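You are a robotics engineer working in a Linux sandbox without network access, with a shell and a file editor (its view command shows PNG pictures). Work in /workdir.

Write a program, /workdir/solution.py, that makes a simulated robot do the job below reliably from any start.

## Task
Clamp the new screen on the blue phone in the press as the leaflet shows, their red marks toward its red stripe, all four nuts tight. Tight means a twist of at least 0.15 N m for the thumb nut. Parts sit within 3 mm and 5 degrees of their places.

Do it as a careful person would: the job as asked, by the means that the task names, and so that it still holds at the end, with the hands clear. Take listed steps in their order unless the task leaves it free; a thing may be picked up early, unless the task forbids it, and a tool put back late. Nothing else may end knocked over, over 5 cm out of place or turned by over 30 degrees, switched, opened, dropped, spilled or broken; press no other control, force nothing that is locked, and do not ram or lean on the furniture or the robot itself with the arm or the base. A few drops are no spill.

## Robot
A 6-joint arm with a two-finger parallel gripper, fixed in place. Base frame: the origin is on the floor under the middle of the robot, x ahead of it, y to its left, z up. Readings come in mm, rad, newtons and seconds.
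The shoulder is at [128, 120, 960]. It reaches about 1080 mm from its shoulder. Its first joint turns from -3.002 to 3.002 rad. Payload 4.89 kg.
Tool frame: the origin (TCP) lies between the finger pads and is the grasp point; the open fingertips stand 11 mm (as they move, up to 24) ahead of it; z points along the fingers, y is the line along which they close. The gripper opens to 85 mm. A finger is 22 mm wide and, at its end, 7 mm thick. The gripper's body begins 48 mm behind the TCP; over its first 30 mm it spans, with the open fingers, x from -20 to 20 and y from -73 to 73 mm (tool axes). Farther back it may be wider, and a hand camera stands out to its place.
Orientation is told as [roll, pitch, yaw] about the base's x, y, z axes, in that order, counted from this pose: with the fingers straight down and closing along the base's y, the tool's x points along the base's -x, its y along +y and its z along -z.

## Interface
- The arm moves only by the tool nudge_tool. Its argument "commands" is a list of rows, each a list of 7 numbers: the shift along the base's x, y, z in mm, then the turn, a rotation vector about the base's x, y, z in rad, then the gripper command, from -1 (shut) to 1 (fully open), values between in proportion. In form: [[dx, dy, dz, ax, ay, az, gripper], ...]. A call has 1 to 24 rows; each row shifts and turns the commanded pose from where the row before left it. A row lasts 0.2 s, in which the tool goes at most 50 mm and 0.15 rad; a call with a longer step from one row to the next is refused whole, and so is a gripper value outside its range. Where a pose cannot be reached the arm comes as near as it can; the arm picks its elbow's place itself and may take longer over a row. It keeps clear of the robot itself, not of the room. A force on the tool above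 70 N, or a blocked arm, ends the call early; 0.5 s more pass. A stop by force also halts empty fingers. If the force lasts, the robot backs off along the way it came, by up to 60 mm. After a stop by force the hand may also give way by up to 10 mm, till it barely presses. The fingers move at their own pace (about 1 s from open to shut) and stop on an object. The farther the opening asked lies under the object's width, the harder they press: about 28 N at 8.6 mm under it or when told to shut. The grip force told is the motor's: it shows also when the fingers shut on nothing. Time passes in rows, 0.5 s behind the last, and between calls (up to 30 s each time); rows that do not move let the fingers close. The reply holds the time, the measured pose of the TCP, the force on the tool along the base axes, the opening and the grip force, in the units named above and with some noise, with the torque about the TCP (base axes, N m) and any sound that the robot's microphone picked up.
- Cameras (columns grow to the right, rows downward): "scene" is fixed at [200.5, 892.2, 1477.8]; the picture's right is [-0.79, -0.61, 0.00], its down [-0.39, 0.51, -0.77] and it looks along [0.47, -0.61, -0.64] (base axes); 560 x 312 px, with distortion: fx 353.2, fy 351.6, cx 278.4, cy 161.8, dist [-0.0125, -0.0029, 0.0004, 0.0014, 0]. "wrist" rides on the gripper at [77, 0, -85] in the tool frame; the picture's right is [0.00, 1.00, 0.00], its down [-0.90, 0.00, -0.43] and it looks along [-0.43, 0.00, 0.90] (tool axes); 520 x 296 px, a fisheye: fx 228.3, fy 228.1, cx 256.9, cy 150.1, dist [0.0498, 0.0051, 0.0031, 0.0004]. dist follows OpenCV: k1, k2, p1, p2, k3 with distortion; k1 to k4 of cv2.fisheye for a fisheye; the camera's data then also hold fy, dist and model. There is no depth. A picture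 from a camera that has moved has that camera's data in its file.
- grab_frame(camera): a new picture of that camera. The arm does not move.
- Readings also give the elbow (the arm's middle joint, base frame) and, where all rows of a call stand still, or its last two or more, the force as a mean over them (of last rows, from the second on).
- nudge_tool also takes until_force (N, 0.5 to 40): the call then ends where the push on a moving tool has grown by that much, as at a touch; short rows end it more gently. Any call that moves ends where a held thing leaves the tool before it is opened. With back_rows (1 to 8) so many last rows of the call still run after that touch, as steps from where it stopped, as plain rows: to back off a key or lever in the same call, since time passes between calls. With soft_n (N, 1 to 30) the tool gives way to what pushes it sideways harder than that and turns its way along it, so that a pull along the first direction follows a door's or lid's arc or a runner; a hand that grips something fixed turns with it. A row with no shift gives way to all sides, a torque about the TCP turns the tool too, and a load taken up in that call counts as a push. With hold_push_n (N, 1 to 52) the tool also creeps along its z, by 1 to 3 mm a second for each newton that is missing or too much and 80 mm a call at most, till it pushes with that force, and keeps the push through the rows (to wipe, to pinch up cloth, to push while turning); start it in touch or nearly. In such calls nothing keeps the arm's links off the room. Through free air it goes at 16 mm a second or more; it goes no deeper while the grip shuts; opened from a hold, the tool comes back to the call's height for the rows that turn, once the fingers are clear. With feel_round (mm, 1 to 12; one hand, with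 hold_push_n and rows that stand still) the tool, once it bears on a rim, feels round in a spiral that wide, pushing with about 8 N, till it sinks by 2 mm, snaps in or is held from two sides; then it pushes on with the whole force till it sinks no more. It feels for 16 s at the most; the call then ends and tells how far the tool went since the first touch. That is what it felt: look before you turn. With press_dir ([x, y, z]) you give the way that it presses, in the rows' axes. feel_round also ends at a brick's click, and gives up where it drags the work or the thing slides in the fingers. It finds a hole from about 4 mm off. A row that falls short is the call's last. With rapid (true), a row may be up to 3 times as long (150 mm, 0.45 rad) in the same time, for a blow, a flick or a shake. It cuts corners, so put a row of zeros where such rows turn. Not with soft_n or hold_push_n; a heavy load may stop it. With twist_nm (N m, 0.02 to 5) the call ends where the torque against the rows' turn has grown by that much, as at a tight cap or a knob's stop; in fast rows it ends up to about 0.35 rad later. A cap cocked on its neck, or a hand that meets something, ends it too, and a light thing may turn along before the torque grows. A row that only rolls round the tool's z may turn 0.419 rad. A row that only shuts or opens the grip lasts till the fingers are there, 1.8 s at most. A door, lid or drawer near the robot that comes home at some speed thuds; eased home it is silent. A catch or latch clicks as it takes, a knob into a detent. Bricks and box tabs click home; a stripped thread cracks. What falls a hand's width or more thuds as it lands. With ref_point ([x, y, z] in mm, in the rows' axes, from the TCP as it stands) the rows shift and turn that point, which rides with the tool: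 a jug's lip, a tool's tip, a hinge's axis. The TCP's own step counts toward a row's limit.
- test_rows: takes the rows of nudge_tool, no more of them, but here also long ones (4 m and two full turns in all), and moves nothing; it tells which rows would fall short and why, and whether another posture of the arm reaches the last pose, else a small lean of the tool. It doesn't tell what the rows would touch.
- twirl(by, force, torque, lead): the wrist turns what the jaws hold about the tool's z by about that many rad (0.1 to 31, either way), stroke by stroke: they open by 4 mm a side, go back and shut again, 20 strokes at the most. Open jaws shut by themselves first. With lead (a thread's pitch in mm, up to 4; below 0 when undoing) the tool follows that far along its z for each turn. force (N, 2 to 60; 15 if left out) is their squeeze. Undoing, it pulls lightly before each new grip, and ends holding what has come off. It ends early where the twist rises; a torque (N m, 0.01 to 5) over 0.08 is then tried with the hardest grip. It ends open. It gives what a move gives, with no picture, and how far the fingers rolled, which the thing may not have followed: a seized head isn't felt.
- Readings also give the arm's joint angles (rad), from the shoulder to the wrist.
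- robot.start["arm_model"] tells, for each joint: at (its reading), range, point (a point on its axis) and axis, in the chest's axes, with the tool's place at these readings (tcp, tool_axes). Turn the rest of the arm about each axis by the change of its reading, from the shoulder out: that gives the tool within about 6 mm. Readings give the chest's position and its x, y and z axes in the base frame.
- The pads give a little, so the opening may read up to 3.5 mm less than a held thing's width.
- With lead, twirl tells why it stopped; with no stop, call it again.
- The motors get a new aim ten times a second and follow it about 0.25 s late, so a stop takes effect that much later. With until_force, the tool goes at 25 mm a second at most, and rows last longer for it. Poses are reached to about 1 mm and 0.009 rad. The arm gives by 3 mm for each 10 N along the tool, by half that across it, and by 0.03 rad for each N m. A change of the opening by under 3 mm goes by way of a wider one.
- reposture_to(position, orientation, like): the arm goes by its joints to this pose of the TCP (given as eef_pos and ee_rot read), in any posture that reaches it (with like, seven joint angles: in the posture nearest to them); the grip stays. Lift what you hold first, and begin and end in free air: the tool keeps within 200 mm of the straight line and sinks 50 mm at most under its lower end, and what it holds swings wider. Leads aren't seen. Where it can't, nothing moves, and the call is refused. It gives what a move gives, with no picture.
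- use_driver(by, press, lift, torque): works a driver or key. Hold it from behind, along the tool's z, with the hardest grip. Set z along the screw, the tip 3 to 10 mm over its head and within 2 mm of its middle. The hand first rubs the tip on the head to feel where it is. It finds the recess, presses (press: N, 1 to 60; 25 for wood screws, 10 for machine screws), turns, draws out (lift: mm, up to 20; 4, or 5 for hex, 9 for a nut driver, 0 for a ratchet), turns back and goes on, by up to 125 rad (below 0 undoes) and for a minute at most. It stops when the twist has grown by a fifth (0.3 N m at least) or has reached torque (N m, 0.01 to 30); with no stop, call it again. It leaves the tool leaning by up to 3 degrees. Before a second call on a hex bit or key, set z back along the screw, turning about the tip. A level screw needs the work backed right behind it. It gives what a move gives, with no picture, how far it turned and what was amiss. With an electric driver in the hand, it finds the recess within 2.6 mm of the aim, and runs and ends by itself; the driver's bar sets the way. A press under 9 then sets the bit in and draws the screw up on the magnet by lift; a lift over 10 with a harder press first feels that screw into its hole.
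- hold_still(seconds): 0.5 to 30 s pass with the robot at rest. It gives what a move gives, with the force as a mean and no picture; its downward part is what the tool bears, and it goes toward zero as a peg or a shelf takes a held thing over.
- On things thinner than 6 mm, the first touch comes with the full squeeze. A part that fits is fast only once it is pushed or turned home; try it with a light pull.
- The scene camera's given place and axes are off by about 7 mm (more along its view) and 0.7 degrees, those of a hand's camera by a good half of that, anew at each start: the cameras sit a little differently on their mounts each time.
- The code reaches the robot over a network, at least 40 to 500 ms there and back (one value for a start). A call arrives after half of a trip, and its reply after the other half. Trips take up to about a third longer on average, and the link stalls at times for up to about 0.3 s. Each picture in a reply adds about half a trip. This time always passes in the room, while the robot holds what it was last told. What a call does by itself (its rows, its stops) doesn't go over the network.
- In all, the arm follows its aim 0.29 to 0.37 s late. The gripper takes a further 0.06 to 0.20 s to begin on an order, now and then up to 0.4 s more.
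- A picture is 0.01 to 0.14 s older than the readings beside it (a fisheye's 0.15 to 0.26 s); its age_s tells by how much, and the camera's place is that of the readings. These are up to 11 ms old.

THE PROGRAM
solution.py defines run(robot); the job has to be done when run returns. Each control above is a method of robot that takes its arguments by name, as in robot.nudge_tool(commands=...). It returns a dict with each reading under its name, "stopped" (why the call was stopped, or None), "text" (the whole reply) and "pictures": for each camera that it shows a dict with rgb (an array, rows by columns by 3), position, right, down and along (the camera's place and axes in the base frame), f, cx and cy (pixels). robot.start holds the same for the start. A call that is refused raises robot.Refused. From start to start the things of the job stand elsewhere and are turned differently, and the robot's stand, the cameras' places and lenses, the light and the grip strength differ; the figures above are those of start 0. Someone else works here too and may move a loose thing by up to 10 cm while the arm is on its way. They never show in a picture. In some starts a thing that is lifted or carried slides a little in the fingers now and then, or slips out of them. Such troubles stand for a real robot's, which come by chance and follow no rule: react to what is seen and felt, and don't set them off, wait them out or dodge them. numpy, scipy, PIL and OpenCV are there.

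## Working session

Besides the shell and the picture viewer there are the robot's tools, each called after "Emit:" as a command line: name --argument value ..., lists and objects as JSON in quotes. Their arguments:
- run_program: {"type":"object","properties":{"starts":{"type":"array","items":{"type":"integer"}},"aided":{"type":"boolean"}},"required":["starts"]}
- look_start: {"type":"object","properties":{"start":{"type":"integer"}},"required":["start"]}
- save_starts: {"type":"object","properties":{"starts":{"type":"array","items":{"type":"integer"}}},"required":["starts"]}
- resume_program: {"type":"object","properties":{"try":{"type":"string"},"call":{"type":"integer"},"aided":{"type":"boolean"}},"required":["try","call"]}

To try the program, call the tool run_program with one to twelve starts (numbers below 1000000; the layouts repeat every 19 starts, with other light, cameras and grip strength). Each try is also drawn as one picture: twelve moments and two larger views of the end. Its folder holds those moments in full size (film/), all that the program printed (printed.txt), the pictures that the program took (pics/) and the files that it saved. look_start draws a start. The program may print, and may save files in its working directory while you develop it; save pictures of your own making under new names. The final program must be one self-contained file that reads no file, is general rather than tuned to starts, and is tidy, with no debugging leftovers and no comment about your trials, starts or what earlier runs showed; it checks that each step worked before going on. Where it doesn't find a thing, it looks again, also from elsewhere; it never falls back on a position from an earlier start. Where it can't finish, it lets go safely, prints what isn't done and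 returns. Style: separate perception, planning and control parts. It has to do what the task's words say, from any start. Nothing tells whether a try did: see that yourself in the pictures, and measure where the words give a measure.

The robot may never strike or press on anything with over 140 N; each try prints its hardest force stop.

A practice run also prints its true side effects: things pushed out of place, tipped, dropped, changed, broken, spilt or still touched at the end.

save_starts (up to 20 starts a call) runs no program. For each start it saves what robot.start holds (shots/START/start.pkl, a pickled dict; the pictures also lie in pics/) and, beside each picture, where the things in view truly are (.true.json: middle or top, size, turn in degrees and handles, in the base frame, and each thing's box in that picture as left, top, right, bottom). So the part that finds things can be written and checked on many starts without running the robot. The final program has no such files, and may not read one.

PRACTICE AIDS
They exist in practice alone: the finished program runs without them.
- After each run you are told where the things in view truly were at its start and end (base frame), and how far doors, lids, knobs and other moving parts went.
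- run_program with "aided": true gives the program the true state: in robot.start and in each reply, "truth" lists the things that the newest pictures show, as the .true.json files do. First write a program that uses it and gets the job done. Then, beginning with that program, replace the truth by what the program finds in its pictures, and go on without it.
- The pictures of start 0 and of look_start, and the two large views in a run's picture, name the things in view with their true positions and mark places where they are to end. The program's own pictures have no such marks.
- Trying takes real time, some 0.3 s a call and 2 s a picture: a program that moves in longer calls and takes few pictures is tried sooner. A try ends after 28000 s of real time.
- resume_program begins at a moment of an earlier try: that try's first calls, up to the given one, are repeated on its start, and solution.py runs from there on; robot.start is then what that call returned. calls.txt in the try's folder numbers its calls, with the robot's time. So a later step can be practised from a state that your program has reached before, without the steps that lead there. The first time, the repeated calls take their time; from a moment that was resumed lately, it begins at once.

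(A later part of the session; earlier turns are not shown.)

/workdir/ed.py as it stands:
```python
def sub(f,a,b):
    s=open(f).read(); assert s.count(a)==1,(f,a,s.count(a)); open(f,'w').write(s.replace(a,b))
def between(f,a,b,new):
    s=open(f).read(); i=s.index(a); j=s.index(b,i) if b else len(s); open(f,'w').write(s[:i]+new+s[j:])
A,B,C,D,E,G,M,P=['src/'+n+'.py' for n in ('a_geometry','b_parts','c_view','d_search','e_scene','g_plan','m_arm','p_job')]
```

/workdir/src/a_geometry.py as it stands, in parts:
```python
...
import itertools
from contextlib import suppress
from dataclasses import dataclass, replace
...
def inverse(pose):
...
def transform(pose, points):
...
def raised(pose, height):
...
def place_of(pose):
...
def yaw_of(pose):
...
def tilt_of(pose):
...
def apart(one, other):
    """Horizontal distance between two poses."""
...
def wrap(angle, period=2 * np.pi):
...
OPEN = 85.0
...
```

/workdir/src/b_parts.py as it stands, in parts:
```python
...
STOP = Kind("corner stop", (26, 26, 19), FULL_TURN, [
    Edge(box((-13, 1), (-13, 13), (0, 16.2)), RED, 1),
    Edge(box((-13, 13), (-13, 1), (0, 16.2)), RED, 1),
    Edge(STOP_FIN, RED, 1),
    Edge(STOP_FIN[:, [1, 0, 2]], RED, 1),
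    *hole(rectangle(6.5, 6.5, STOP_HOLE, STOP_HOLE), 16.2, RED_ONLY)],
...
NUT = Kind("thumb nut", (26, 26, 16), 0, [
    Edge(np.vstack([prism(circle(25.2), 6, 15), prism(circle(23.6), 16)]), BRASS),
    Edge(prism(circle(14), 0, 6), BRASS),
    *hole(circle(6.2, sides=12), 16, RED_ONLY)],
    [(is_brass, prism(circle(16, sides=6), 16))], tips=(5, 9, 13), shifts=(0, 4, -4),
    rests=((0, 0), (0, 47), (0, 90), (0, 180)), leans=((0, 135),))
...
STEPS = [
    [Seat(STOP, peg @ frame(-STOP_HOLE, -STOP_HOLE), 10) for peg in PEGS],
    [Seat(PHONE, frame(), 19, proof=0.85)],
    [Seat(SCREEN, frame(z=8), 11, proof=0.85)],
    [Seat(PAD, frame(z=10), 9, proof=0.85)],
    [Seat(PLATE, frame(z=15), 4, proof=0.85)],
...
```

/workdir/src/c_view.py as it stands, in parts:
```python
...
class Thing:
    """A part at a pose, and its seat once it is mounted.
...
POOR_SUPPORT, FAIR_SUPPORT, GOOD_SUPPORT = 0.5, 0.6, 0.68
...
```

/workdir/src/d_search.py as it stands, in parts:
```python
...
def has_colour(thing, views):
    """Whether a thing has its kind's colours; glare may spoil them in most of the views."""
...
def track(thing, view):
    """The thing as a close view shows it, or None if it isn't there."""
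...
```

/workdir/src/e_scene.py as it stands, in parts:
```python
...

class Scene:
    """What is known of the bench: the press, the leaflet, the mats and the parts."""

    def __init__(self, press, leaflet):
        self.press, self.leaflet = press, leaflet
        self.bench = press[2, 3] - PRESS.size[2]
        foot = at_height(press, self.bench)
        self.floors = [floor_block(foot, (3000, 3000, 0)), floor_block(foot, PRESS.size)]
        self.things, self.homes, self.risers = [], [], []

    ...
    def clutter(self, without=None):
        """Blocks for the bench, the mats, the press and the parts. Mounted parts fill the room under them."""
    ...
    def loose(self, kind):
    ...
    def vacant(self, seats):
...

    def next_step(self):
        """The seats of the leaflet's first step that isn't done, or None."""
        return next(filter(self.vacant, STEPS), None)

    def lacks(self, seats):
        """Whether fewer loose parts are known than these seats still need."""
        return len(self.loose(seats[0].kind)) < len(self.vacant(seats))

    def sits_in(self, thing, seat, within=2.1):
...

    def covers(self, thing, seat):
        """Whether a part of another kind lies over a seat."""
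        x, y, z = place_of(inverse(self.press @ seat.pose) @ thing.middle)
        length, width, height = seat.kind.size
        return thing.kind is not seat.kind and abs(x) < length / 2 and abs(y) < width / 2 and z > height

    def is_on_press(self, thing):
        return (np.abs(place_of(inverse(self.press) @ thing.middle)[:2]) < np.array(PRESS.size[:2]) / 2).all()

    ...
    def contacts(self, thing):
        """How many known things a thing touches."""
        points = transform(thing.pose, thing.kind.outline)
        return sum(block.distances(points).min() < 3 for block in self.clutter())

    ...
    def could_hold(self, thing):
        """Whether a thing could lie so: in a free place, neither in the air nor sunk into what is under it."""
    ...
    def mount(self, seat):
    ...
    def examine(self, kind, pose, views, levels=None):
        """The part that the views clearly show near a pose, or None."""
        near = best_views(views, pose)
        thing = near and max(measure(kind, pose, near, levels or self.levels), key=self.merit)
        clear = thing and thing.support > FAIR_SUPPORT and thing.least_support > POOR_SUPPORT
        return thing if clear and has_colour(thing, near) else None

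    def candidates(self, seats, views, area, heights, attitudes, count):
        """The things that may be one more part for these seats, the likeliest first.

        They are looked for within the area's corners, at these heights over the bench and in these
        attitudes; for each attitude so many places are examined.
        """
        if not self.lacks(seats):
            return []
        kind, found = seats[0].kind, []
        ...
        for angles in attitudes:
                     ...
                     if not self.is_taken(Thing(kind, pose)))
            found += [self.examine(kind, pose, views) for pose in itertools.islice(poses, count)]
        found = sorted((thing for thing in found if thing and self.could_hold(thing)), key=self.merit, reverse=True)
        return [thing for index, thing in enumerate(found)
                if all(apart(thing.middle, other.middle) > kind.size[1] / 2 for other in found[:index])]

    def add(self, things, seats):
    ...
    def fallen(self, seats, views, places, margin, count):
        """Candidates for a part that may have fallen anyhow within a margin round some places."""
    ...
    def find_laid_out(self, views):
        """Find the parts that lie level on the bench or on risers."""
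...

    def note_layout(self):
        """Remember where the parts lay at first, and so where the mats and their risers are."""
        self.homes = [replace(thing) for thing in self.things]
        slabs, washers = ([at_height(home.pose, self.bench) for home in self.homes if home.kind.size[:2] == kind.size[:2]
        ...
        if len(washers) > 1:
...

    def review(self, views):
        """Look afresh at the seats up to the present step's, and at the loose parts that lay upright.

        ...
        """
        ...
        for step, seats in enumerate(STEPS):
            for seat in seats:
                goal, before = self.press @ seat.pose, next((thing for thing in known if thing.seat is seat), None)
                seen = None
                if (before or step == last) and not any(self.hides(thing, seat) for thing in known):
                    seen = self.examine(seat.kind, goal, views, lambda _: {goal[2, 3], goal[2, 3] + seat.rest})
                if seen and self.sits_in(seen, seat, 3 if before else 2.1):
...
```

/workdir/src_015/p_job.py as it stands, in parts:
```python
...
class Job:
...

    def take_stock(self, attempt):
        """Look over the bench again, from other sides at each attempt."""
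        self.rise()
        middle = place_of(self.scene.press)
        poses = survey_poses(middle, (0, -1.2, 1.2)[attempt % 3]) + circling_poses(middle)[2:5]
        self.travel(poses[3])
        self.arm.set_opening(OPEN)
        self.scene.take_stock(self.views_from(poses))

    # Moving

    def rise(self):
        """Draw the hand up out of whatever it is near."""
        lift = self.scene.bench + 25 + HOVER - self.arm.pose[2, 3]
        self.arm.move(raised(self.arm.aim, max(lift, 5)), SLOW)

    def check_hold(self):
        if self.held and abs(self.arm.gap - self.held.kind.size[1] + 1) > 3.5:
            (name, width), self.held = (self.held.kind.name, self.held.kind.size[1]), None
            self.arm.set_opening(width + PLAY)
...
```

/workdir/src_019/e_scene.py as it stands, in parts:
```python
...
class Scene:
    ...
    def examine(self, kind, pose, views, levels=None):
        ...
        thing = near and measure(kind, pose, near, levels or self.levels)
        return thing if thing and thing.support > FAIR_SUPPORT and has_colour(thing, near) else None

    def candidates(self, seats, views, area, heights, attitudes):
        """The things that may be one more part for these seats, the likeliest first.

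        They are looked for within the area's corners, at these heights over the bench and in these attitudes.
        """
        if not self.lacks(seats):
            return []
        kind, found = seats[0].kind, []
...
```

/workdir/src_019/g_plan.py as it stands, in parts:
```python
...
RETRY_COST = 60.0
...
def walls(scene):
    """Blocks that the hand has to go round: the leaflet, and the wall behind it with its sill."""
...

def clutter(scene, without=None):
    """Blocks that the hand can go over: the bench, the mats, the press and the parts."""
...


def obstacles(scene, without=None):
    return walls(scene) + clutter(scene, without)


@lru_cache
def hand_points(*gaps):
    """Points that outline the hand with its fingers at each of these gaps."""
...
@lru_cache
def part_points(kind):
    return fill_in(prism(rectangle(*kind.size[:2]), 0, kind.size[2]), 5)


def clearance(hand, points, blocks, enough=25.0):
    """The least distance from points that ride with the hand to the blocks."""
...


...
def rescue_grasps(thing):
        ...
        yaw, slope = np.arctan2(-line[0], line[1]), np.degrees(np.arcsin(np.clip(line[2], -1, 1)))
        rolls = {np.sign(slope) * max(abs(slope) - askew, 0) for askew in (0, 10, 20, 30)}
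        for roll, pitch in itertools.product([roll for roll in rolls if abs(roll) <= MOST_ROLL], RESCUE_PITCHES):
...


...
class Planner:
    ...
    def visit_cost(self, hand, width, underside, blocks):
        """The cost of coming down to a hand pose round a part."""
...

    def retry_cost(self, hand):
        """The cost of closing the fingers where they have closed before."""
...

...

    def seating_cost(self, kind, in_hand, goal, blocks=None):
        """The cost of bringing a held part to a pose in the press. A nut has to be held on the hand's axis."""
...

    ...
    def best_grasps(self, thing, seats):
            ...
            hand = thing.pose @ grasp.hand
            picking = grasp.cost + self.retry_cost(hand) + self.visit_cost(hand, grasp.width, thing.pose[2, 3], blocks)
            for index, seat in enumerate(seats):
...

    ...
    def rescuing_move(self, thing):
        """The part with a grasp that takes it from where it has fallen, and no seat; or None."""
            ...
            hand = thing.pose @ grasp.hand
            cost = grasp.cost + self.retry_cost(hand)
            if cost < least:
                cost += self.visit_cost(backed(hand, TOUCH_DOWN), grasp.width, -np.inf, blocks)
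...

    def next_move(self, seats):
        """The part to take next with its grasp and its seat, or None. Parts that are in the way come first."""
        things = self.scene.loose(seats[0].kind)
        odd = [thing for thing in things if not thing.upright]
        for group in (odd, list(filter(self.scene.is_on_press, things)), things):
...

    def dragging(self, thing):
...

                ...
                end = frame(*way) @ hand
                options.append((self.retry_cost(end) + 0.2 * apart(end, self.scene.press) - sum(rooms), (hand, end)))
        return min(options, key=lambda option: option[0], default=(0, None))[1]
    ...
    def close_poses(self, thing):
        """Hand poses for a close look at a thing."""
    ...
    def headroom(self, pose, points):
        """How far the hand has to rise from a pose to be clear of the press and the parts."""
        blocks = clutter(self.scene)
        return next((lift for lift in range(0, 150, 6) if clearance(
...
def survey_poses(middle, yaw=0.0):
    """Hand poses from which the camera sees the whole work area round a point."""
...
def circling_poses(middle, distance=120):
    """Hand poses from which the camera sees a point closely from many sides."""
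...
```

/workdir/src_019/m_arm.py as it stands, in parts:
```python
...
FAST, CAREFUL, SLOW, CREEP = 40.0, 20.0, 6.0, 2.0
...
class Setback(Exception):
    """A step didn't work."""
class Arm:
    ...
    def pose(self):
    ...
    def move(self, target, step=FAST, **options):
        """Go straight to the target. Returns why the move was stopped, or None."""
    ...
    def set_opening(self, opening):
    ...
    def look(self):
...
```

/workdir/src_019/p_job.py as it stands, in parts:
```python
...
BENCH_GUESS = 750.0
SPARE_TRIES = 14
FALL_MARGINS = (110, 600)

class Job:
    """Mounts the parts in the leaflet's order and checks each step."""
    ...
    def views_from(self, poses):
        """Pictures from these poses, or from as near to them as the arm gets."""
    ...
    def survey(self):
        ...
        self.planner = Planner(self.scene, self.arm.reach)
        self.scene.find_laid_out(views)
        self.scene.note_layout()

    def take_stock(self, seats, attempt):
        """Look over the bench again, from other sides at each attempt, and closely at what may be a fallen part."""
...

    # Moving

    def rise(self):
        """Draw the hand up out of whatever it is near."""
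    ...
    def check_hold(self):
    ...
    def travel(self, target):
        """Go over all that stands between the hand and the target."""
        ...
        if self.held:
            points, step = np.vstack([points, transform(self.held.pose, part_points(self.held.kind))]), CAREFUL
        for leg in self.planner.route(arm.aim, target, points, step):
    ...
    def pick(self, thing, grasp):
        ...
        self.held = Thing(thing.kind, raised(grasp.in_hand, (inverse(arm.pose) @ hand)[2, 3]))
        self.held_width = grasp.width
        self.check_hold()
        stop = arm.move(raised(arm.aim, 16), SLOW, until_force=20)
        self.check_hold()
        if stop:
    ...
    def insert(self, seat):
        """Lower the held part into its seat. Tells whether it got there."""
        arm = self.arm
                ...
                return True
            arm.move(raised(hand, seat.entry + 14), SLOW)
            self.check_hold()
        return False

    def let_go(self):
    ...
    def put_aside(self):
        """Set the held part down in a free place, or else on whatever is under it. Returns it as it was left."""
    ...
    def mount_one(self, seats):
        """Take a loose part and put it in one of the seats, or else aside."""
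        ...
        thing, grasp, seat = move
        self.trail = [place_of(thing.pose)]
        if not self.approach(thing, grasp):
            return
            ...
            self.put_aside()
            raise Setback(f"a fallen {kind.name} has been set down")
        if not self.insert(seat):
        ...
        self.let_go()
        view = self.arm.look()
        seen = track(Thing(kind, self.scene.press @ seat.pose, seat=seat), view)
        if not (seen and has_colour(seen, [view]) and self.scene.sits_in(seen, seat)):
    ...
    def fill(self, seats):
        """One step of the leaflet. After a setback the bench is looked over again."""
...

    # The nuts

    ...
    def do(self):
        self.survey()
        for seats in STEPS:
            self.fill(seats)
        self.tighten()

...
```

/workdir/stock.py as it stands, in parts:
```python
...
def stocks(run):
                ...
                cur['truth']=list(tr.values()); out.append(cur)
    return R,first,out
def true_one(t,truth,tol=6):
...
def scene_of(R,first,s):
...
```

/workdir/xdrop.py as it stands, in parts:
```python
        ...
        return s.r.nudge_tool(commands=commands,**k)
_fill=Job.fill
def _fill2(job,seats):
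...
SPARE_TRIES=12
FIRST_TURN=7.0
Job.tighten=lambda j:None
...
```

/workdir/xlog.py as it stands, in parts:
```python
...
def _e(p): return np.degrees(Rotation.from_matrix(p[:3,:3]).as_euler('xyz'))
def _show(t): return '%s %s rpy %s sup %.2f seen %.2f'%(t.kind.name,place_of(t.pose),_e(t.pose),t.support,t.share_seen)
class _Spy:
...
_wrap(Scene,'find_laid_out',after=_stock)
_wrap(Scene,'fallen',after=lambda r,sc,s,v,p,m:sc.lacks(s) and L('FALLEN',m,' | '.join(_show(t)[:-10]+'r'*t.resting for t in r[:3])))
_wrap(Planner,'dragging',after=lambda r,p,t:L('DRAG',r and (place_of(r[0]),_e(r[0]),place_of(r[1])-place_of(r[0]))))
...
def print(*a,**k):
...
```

```bash
cd /workdir && export OMP_NUM_THREADS=1 OPENBLAS_NUM_THREADS=1 && python3 - <<'E'
from ed import *
between(E,'''    def covers(self''','''    def is_on_press''','''    def topmost_over(self, kind, pose):
        """The part that has to go first if others lie over one of a kind at a pose, or None."""
        for thing in self.things:
            x, y, z = place_of(inverse(pose) @ thing.middle)
            if thing.kind is not kind and abs(x) < kind.size[0] / 2 and abs(y) < kind.size[1] / 2 and z > kind.size[2]:
                return self.topmost_over(thing.kind, thing.pose) or thing
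        return None

''')
between(E,'''    def review(self''',None,'''    def at_seat(self, seat, views):
        """The part that shows in or near its seat, or None."""
        goal = self.press @ seat.pose
        return self.examine(seat.kind, goal, views, lambda _: {goal[2, 3], goal[2, 3] + seat.rest})

    def review_seats(self, views):
        """Note the parts that show out of their seats, and those that have got into the present step's."""
        for thing in list(self.things):
            seen = self.at_seat(thing.seat, views)
            if seen and not self.sits_in(seen, thing.seat, within=3):
                self.things[self.things.index(thing)] = seen
        for thing in [thing for thing in self.things if thing.seat is None]:
            while (upper := self.topmost_over(thing.kind, thing.pose)) and upper.seat and not self.at_seat(upper.seat, views):
                self.things.remove(upper)
        for seat in self.vacant(self.next_step() or []):
            seen = self.at_seat(seat, views)
            if seen and self.sits_in(seen, seat):
                self.mount(seat)

    def review(self, views):
        """Look afresh at the seats, and keep those loose parts that still rest in their places."""
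        known = [thing for thing in self.things if thing.seat is None and thing.upright]
        self.things = [thing for thing in self.things if thing.seat is not None]
        self.review_seats(views)
        for thing in known:
            seen = self.examine(thing.kind, thing.pose, views)
            if seen and seen.upright and seen.support > GOOD_SUPPORT and self.could_hold(seen):
                self.things.append(seen)
''')
# planner
between(G,"def clutter(scene","def obstacles","")
sub(G,"walls(scene) + clutter(scene, without)","walls(scene) + scene.clutter(without)")
between(G,"@lru_cache\ndef part_points","def clearance(","")
sub(G,"part_points(kind)","kind.outline")
sub(G,"blocks = clutter(self.scene)","blocks = self.scene.clutter()")
sub(P,"part_points(self.held.kind)","self.held.kind.outline")
between(G,"    def retry_cost(","    def seating_cost",'''    def retry_cost(self, hand, kind):
        """The cost of closing the fingers where they have closed before, or just as before elsewhere on the part."""
        cost = 0.0
        for other in self.tried:
            distance = np.linalg.norm(transform(hand - other, (0, 0, -20)))
            if distance < 7 and abs(hand[:3, 1] @ other[:3, 1]) > 0.94:
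                cost += RETRY_COST
            elif distance < kind.size[0] and hand[:3, 2] @ other[:3, 2] > 0.9993:
                cost += RETRY_COST / 2
        return cost

''')
sub(G,"            picking = grasp.cost + self.retry_cost(hand) + self.visit_cost(hand, grasp.width, thing.pose[2, 3], blocks)",
"            picking = grasp.cost + self.retry_cost(hand, thing.kind)\n            picking += self.visit_cost(hand, grasp.width, thing.pose[2, 3], blocks)")
sub(G,"cost = grasp.cost + self.retry_cost(hand)\n","cost = grasp.cost + self.retry_cost(hand, thing.kind)\n")
sub(G,"                options.append((self.retry_cost(end) + 0.2 * apart(end, self.scene.press) - sum(rooms), (hand, end)))",
"                cost = self.retry_cost(end, thing.kind) + 0.2 * apart(end, self.scene.press) - sum(rooms)\n                options.append((cost, (hand, end)))")
sub(G,"for askew in (0, 10, 20, 30)}","for askew in (0, 3, 10, 20, 30)}")
sub(G,'''        things = self.scene.loose(seats[0].kind)
        odd =''','''        for seat in seats:
            if upper := self.scene.topmost_over(seat.kind, self.scene.press @ seat.pose):
                return None if upper.kind is NUT else self.rescuing_move(upper)
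        things = self.scene.loose(seats[0].kind)
        odd =''')
# job
sub(P,"FALL_MARGINS = (110, 600)","# How far round a lost part's way it is searched for, and how many places are examined.\nFALL_SEARCHES = ((110, 12), (600, 50))")
between(P,"    def take_stock(","    # Moving",'''    def take_stock(self, attempt):
        """Look over the bench again, from other sides at each attempt, and closely at what may be a fallen part."""
        scene, middle = self.scene, place_of(self.scene.press)
        self.trail.append(place_of(self.arm.pose))
        self.rise()
        poses = survey_poses(middle, (0, -1.2, 1.2)[attempt % 3]) + circling_poses(middle)[2:5]
        self.travel(poses[3])
        self.arm.set_opening(OPEN)
        views = self.views_from(poses)
        scene.review(views)
        seats = scene.next_step() or STEPS[-1]
        for margin, count in FALL_SEARCHES:
            for suspect in scene.fallen(seats, views, self.trail, margin, count)[:3]:
                if scene.lacks(seats):
                    close = self.views_from(self.planner.close_poses(suspect))
                    scene.add(scene.fallen(seats, views + close, [place_of(suspect.middle)], 15, 3), seats)
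        scene.find_laid_out(views)

''')
sub(P,'''            arm.move(raised(hand, seat.entry + 14), SLOW)
            self.check_hold()
        return False
''','''            arm.move(raised(hand, seat.entry + 14), SLOW)
            self.check_hold()
        raise Setback(f"the {seat.kind.name} doesn't go into its seat")
''')
sub(P,'''        """Lower the held part into its seat. Tells whether it got there."""''','''        """Lower the held part into its seat. Tells whether the way it is held allowed that."""''')
sub(P,'''        self.held_width = grasp.width
        self.check_hold()
''','''        self.held_width = grasp.width
        self.check_hold()
        self.trail = [place_of(thing.pose)]
''')
sub(P,'''        self.trail = [place_of(thing.pose)]
        if not self.approach''','''        if not self.approach''')
sub(P,'''            raise Setback(f"a fallen {kind.name} has been set down")''','''            raise Setback(f"a stray {thing.kind.name} has been set down")''')
between(P,'''        view = self.arm.look()
        seen = track(Thing(kind, self.scene.press''','''    # The nuts''','''        self.confirm(seat)

    def confirm(self, seat):
        """Check that the part just let go shows in its seat."""
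        view = self.arm.look()
        seen = track(Thing(seat.kind, self.scene.press @ seat.pose, seat=seat), view)
        if not (seen and seen.support > seat.proof and has_colour(seen, [view]) and self.scene.sits_in(seen, seat)):
            raise Setback(f"the {seat.kind.name} doesn't show clearly in its seat")
        self.scene.mount(seat)
        self.planner.tried.clear()

    def assemble(self):
        """Go through the leaflet's steps. After a setback the bench is looked over again."""
        tries, setbacks, unsure = Counter(), 0, False
        while (seats := self.scene.next_step()) or unsure:
            seats = seats or STEPS[-1]
            tries[seats[0].kind] += 1
            if tries[seats[0].kind] > 2 * len(seats) + SPARE_TRIES:
                raise Setback(f"a {seats[0].kind.name} couldn't be mounted")
            try:
                if unsure:
                    self.recover(setbacks - 1)
                    unsure = False
                else:
                    self.mount_one(self.scene.vacant(seats))
            except (Setback, self.arm.robot.Refused) as setback:
                print(f"Looking again: {setback}")
                setbacks, unsure = setbacks + 1, True

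    def recover(self, attempt):
        if self.held:
            self.put_aside()
        self.take_stock(attempt)

''')
sub(P,'''        for seats in STEPS:
            self.fill(seats)
''','''        self.assemble()
''')
sub(A,"from contextlib","from collections import Counter\nfrom contextlib")
E
sed -n '/def assemble/,/def recover/p' src/p_job.py | head -5
```

```text
    def assemble(self):
        """Go through the leaflet's steps. After a setback the bench is looked over again."""
        tries, setbacks, unsure = Counter(), 0, False
        while (seats := self.scene.next_step()) or unsure:
            seats = seats or STEPS[-1]
```

```bash
cd /workdir && export OMP_NUM_THREADS=1 OPENBLAS_NUM_THREADS=1 && python3 - <<'E'
from ed import *
between(E,'''    def topmost_over(self''','''    def is_on_press''','''    def topmost_over(self, kind, pose):
        """The part that has to go first if others lie over one of a kind at a pose, or None."""
        upper = next((thing for thing in self.things if lies_over(thing, kind, pose)), None)
        return upper and (self.topmost_over(upper.kind, upper.pose) or upper)

''')
sub(E,'''class Scene:''','''def lies_over(thing, kind, pose):
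    """Whether a thing lies over a part of another kind at a pose."""
    x, y, z = place_of(inverse(pose) @ thing.middle)
    return thing.kind is not kind and abs(x) < kind.size[0] / 2 and abs(y) < kind.size[1] / 2 and z > kind.size[2]


class Scene:''')
between(E,'''    def review_seats(self''','''    def review(self''','''    def review_seats(self, views):
        """Note the parts that have left their seats, and those that have got into the present step's.

        A mounted part that doesn't show is taken to be hidden, unless the part under it has gone.
        """
        for thing in list(self.things):
            seen = self.at_seat(thing.seat, views)
            if seen and not self.sits_in(seen, thing.seat, within=3):
                self.things[self.things.index(thing)] = seen
            elif not seen and any(lies_over(thing, seat.kind, self.press @ seat.pose) for seat in self.next_seats()):
                self.things.remove(thing)
        for seat in self.next_seats():
            seen = self.at_seat(seat, views)
            if seen and self.sits_in(seen, seat):
                self.mount(seat)

''')
between(E,'''    def next_step(self''','''    def lacks(self''','''    def next_seats(self):
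        """The vacant seats of the leaflet's first step that isn't done."""
        return next(filter(None, map(self.vacant, STEPS)), [])

''')
sub(P,'''        seats = scene.next_step() or STEPS[-1]
        for margin, count in FALL_SEARCHES:''','''        seats = scene.next_seats()
        for margin, count in FALL_SEARCHES if seats else ():''')
between(P,'''        tries, setbacks, unsure = Counter()''','''            except (Setback, self.arm.robot.Refused)''','''        tries, setbacks, unsure = Counter(), 0, False
        while seats := self.scene.next_seats():
            tries[seats[0].kind] += 1
            if tries[seats[0].kind] > MOST_TRIES:
                raise Setback(f"a {seats[0].kind.name} couldn't be mounted")
            try:
                if unsure:
                    self.recover(setbacks - 1)
                    unsure = False
                else:
                    self.mount_one(seats)
''')
sub(P,"SPARE_TRIES = 14","MOST_TRIES = 36")
sub(P,'''        self.scene.find_laid_out(views)
        self.scene.note_layout()''','''        self.scene.find_laid_out(views)
        if any(map(self.scene.lacks, STEPS)):
            self.scene.find_laid_out(views + self.views_from(survey_poses(middle, 1.2)))
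        self.scene.note_layout()''')
sub('xlog.py',"lambda r,sc,s,v,p,m:sc.lacks(s)","lambda r,sc,s,v,p,m,c:sc.lacks(s)")
sub('xlog.py',"def _show(t): return '%s %s rpy %s sup %.2f seen %.2f'%(t.kind.name,place_of(t.pose),_e(t.pose),t.support,t.share_seen)","def _show(t): return '%s %s rpy %s sup %.2f/%.2f seen %.2f'%(t.kind.name,place_of(t.pose),_e(t.pose),t.support,t.least_support,t.share_seen)")
between('xdrop.py',"_fill=Job.fill","FIRST_TURN","MOST_TRIES=30\n")
E
cat t21.py; cat t16.py | head -50
```

```text
from dev import *
import time,os
for run in sys.argv[1:]:
    R=Run(run); t0=time.time()
    i=next(k for k,l in enumerate(R.lines) if l.startswith('STOCK')); n=int(re.findall(r'#(\d+)','\n'.join(R.lines[:i]))[-1])
    V=R.views(6,n); old=[]
    for l in R.lines[i+1:]:
        m=re.match(r'   ([a-z ]+) \[(.*?)\] rpy \[(.*?)\] sup ([\d.]+)',l)
        if not m: break
        old.append((m[1],np.array(m[2].split(),float),float(m[4])))
    spot=[q for nme,q,u in old if nme=='rubber pad'][0]
    W=[loadv(v.path) for v in V[:3]]
    sp=loadv(R.files[0]); 
    lm=find_press(W,sp,sight_line_at(sp,spot,750)); t1=time.time()
    score,phone=best_match(PHONE,W,place_of(lm[0].pose),320) if lm else (0,0)
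    sc=Scene(R.press,R.leaflet); sc.find_laid_out(V); new=[(t.kind.name,place_of(t.pose),t.support) for t in sc.things]
    print(run,len(V),'press',lm and (place_of(lm[0].pose)-place_of(R.press)).round(1),'phone %.2f'%score,len(old),len(new),'%.0f+%.0fs'%(t1-t0,time.time()-t1),'nonresting',[t.kind.name for t in sc.things if not t.resting],'minsup %.2f'%min(u for _,_,u in new),flush=True)
    for nme,q,u in old:
        d=min([np.linalg.norm(q-r) for m,r,_ in new if m==nme] or [999])
        if d>1: print('    old only',nme,q,'%.2f'%u,'d %.1f'%d)
# whole-area search for each dropped part
from cat import *
import time,os
def stock(R,i):
    out=[]
    for l in R.lines[i+1:i+26]:
        m=re.match(r'   ([a-z ,]+) \[(.*?)\] rpy \[(.*?)\] sup ([\d.]+)',l)
        if not m: break
        p=np.array(m[2].split(),float); e=np.radians(np.array(m[3].split(),float)); t=Thing(KINDS[m[1]],frame(*p,e[2],e[1],e[0]))
        if 'SEATED' in l: t.seat=min((s for S in STEPS for s in S if s.kind is t.kind),key=lambda s:apart(R.press@s.pose,t.pose))
        out.append(t)
    return out
def case(d):
    R=d['R']; idx=[];n=0
    for i,l in enumerate(R.lines):
        if m:=re.match(r'   #(\d+)',l): n=int(m[1])
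        if l.startswith('STOCK'): idx.append((n,i))
    sc=Scene(R.press,R.leaflet); sc.things=stock(R,idx[0][1]); sc.note_layout()
    kind=KINDS[d['name']]; Pt=np.array(d['true']['centre'])
    sc.things=[t for t in stock(R,next(i for n,i in idx if n==d['b'])) if not(t.kind is kind and np.linalg.norm(place_of(t.middle)-Pt)<(14 if kind.size[0]<50 else 30))]
    seats=next(S for S in STEPS if S[0].kind is kind)
    return sc,seats,R.views(d['n']+3,d['b'])[-11:],Pt
D=[d for r in sorted(glob.glob('runs/015_*')) for d in drops(r.split('/')[1])]
def pick(a):
    name,idx=a.split(':'); L0=[x for x in D if name in x['name']]
    return [(name,i,L0[i]) for i in (map(int,idx.split(',')) if idx else range(len(L0))) if L0[i]['true']]
if __name__=='__main__':
  if os.environ.get('WS'): WASHER.edges[0]=Edge(WASHER.edges[0].corners,ANY_COLOUR if os.environ['WS']=='1' else RED_ONLY)
  if os.environ.get('WH'): WASHER.edges[1].sign=WASHER.edges[2].sign=0
  for a in sys.argv[1:]:
    for name,i,d in pick(a):
        sc,seats,V,Pt=case(d); kind=seats[0].kind; t0=time.time(); found=[]
        ex=sc.examine
        def ex2(*a):
            r=ex(*a)
            if r and sc.could_hold(r): found.append(r)
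            return r
        sc.examine=ex2; miss=sc.missing(seats); FAIR_SUPPORT=.5; GOOD_SUPPORT=2
        sc.missing=lambda s:1
        highest = max(seats[0].pose[2, 3] + PRESS.size[2] + seats[0].entry, 30)
        sc.search(seats,V,FALL_HEIGHTS[FALL_HEIGHTS<highest],kind.rests+kind.leans)
        found.sort(key=lambda t:-t.merit); found=[t for k,t in enumerate(found) if not any(apart(t.middle,u.middle)<9 for u in found[:k])]
        print(name,i,'t%d z%d m%d:'%(d['true']['tilt'],Pt[2]-740,miss),' | '.join('%.2f%s t%.0f d%.0f'%(t.support,'r'*t.resting,np.degrees(tilt_of(t.pose)),np.linalg.norm(place_of(t.middle)-Pt)) for t in found[:3]),'%.0fs'%(time.time()-t0),flush=True)
```

```bash
cd /workdir && export OMP_NUM_THREADS=1 OPENBLAS_NUM_THREADS=1 && cat > t36.py <<'E'
from stock import *
import time
for run in sys.argv[1:]:
    R,first,S=stocks(run)
    for s in S:
        if len(s['ks'])<11 or all(t.seat for t in s['things']) or (run[-2:] in('78','82') and s['a'] not in (277,470,531,595,650)): continue
        sc,seats=scene_of(R,first,s); V=[R.view(k) for k in s['ks'][:11]]; t0=time.time()
        n=sum(bool(t.seat) for t in sc.things); sc.review(V); n2=sum(bool(t.seat) for t in sc.things); seats=sc.next_seats(); out=''
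        if n2!=n: out+=' MOUNTED %d->%d'%(n,n2)
        if seats and sc.lacks(seats):
            for m,c in FALL_SEARCHES:
                C=sc.fallen(seats,V,s['trail'],m,c)
                out+=' %d:'%m+','.join('%s%.2f/%.2f'%('T' if true_one(t,s['truth'],9) else 'F',t.support,t.least_support) for t in C[:4])
                sc.add([t for t in C if true_one(t,s['truth'],9)],seats)
                if not sc.lacks(seats): break
            else: out+=' MISSING'
        if 'F' in out or 'M' in out or '600' in out: print(run[-2:],s['a'],seats and seats[0].kind.name,out,'%.0fs'%(time.time()-t0),flush=True)
    print(run,'done',flush=True)
E
(python3 t36.py 019_start78 019_start75 019_start84 019_start73 019_start74 019_start76 019_start77 019_start79 019_start80 019_start81 019_start82 019_start83 > o1.txt 2>&1 &) ; timeout 575 python3 t21.py 019_start75 019_start73 019_start78 019_start82 019_start83 017_start61 017_start62 017_start63 017_start64 017_start65 017_start66 017_start67; cat o1.txt
```

```text
019_start75 19 press [-4.1 -3.9 -0. ] phone 0.72 17 18 4+61s nonresting [] minsup 0.77
019_start73 19 press [-3.3  0.2 -0.2] phone 0.75 18 18 4+65s nonresting [] minsup 0.80
    old only rubber pad [828.26 490.49 753.13] 1.00 d 1.5
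019_start78 19 press [-1.   0.4  2.2] phone 0.72 18 18 4+69s nonresting [] minsup 0.81
019_start82 19 press [-0.7  1.6 10.5] phone 0.79 18 18 4+61s nonresting [] minsup 0.82
019_start83 19 press [-2.  -2.5 10.3] phone 0.70 18 18 4+61s nonresting [] minsup 0.84
017_start61 19 press [-3.6 -4.8  2.6] phone 0.70 18 18 3+56s nonresting [] minsup 0.83
017_start62 19 press [-4.1 -0.9  7.4] phone 0.79 18 18 3+65s nonresting [] minsup 0.78
    old only rubber pad [733.   563.81 753.4 ] 1.00 d 1.5
017_start63 19 press [-0.9  2.1  1.6] phone 0.76 18 18 4+59s nonresting [] minsup 0.84
78 531 washer  110:T0.72/0.66,F0.62/0.58,T0.67/0.63 600:T0.70/0.64,F0.60/0.53 146s
78 595 corner stop  MOUNTED 12->11 7s
78 650 washer  110:F0.65/0.57,F0.72/0.60,F0.76/0.73 600:T0.80/0.77,F0.65/0.57,T0.73/0.69 110s
019_start78 done
```

```bash
cd /workdir && export OMP_NUM_THREADS=1 OPENBLAS_NUM_THREADS=1 && cat > t37.py <<'E'
from stock import *
import collections
g=collections.defaultdict(list)
for run in sys.argv[1:]:
    R,first,S=stocks(run)
    for s in S:
        if len(s['ks'])<11 or all(t.seat for t in s['things']): continue
        sc,seats=scene_of(R,first,s); V=[R.view(k) for k in s['ks'][:11]]; sc.things=[t for t in sc.things if t.seat]
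        for t in sc.things:
            m=sc.at_seat(t.seat,V)
            g[t.kind.name].append(m is not None)
            if m and not sc.sits_in(m,t.seat,2.1): print(run[-2:],s['a'],t.kind.name,'%.2f/%.2f'%(m.support,m.least_support),m.resting,place_of(m.pose)-place_of(t.pose),'t%.1f y%.1f'%(np.degrees(tilt_of(m.pose)),np.degrees(wrap(yaw_of(m.pose)-yaw_of(t.pose)))),flush=True)
print({k:(len(v),sum(v)) for k,v in g.items()})
E
timeout 575 python3 t37.py 019_start78 019_start73 019_start74 019_start76 019_start77 019_start79; cat o1.txt
```

```text
78 383 corner stop 0.75/0.74 False [-0.31 -2.72  3.27] t13.0 y-0.7
78 595 corner stop 0.74/0.73 False [-0.16 -2.82  3.16] t12.5 y-0.6
78 798 corner stop 0.77/0.76 False [-0.14 -2.8   3.02] t12.7 y-0.6
78 986 corner stop 0.74/0.70 False [-0.73 -2.78  2.97] t13.1 y-0.0
78 1199 corner stop 0.77/0.73 False [-0.88 -2.79  3.05] t13.5 y-0.1
74 928 corner stop 0.69/0.65 False [0.99 0.38 0.66] t7.6 y3.0
76 729 corner stop 0.78/0.77 False [-0.85 -2.63  2.88] t12.4 y0.5
77 1067 corner stop 0.79/0.77 False [-0.88 -2.65  3.03] t14.3 y2.4
{'corner stop': (265, 248), 'blue phone': (62, 0), 'new screen': (62, 1), 'rubber pad': (61, 3), 'pressure plate': (58, 58), 'clamp bar': (108, 27), 'washer': (127, 114), 'thumb nut': (13, 13)}
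78 531 washer  110:T0.72/0.66,F0.62/0.58,T0.67/0.63 600:T0.70/0.64,F0.60/0.53 146s
78 595 corner stop  MOUNTED 12->11 7s
78 650 washer  110:F0.65/0.57,F0.72/0.60,F0.76/0.73 600:T0.80/0.77,F0.65/0.57,T0.73/0.69 110s
019_start78 done
75 137 corner stop  110: 600:T0.92/0.91 401s
75 412 washer  110:T0.87/0.85,F0.67/0.56 31s
75 641 clamp bar  MOUNTED 13->11 8s
75 691 corner stop  MOUNTED 13->11 9s
75 747 clamp bar  MOUNTED 13->11 8s
75 864 corner stop  MOUNTED 13->11 9s
75 926 clamp bar  MOUNTED 13->11 8s
75 991 clamp bar  MOUNTED 13->11 10s
75 1075 clamp bar  MOUNTED 14->12 8s
75 1136 clamp bar  MOUNTED 14->12 9s
75 1196 clamp bar  MOUNTED 14->12 9s
75 1264 clamp bar  MOUNTED 14->12 8s
75 1326 clamp bar  MOUNTED 15->13 8s
019_start75 done
```

```bash
cd /workdir && export OMP_NUM_THREADS=1 OPENBLAS_NUM_THREADS=1 && pkill -f t36.py; python3 - <<'E'
from ed import *
sub(E,'''        clear = thing and thing.support > FAIR_SUPPORT and thing.least_support > POOR_SUPPORT
        return thing if clear and has_colour(thing, near) else None
''','''        return thing if thing and thing.support > FAIR_SUPPORT and has_colour(thing, near) else None

    def is_mirage(self, thing):
        """Whether a match rests on edges of one direction alone, or on a pattern that was there from the first."""
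        if thing.least_support < POOR_SUPPORT:
            return True
        at_home = any(apart(home.middle, thing.middle) < (home.kind.size[1] + thing.kind.size[1]) / 2 for home in self.homes)
        return not (thing.resting or at_home) and bool(self.examine(thing.kind, thing.pose, self.first_views))
''')
sub(E,'''        found = sorted((thing for thing in found if thing and self.could_hold(thing)), key=self.merit, reverse=True)
''','''        found = [thing for thing in found if thing and self.could_hold(thing) and not self.is_mirage(thing)]
        found.sort(key=self.merit, reverse=True)
''')
sub(E,"self.things, self.homes, self.risers = [], [], []","self.things, self.homes, self.risers, self.first_views = [], [], [], []")
sub(E,'''    def note_layout(self):
        """Remember where the parts lay at first, and so where the mats and their risers are."""
        self.homes = [replace(thing) for thing in self.things]''','''    def note_layout(self, views):
        """Remember how the bench looked and where the parts lay at first, and so where the mats and their risers are."""
        self.first_views, self.homes = views, [replace(thing) for thing in self.things]''')
sub(P,"self.scene.note_layout()","self.scene.note_layout(views)")
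sub(E,'''        They are looked for within the area's corners, at these heights over the bench and in these
        attitudes; for each attitude so many places are examined.''','''        They are looked for within the area's corners, at these heights over the bench and in these
        attitudes, and about so many places are examined.''')
sub(E,"itertools.islice(poses, count)]","itertools.islice(poses, max(count // len(attitudes), 6))]")
sub(P,"((110, 12), (600, 50))","((110, 70), (600, 200))")
sub(P,"15, 3), seats)","15, 0), seats)")
sub(E,'''        A mounted part that doesn't show is taken to be hidden, unless the part under it has gone.
        """
        for thing in list(self.things):''','''        A mounted part that doesn't show is taken to be hidden, unless the part under it has gone.
        The stops are half hidden and held by their pegs.
        """
        for thing in [thing for thing in self.things if thing.kind is not STOP]:''')
sub('stock.py',"sc.note_layout()","sc.note_layout(R.first_views)")
sub('stock.py',"    return R,first,out","    R.first_views=R.views(0,first['b'])[1:]\n    return R,first,out")
sub('t36.py',"('T' if true_one(t,s['truth'],9)","('T' if true_one(t,s['truth'],11)")
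sub('t36.py',"if true_one(t,s['truth'],9)]","if true_one(t,s['truth'],11)]")
E
(python3 t36.py 019_start78 019_start84 019_start73 019_start74 019_start76 019_start82 > o1.txt 2>&1 &) ; (python3 t36.py 019_start77 019_start79 019_start80 019_start81  019_start83 019_start75 > o2.txt 2>&1 &) ; sleep 570; cat o1.txt o2.txt
```

```text
78 531 washer  110:T0.72/0.66,F0.62/0.58,T0.67/0.63 600:T0.70/0.64,F0.60/0.53 169s
78 595 washer  110:T0.77/0.75 600:F0.74/0.70,T0.73/0.70,F0.66/0.56 144s
78 650 washer  110:F0.65/0.57,F0.70/0.53 600:T0.80/0.77,F0.65/0.57,T0.73/0.69 127s
019_start78 done
84 819 clamp bar  MOUNTED 10->9 6s
```

```bash
cd /workdir; ps aux | grep -c "t36" ; cut -c1-200 o1.txt | tail -60; echo ------; cut -c1-200 o2.txt | tail -60
```

```text
3
78 531 washer  110:T0.72/0.66,F0.62/0.58,T0.67/0.63 600:T0.70/0.64,F0.60/0.53 169s
78 595 washer  110:T0.77/0.75 600:F0.74/0.70,T0.73/0.70,F0.66/0.56 144s
78 650 washer  110:F0.65/0.57,F0.70/0.53 600:T0.80/0.77,F0.65/0.57,T0.73/0.69 127s
019_start78 done
84 819 clamp bar  MOUNTED 10->9 6s
------
```

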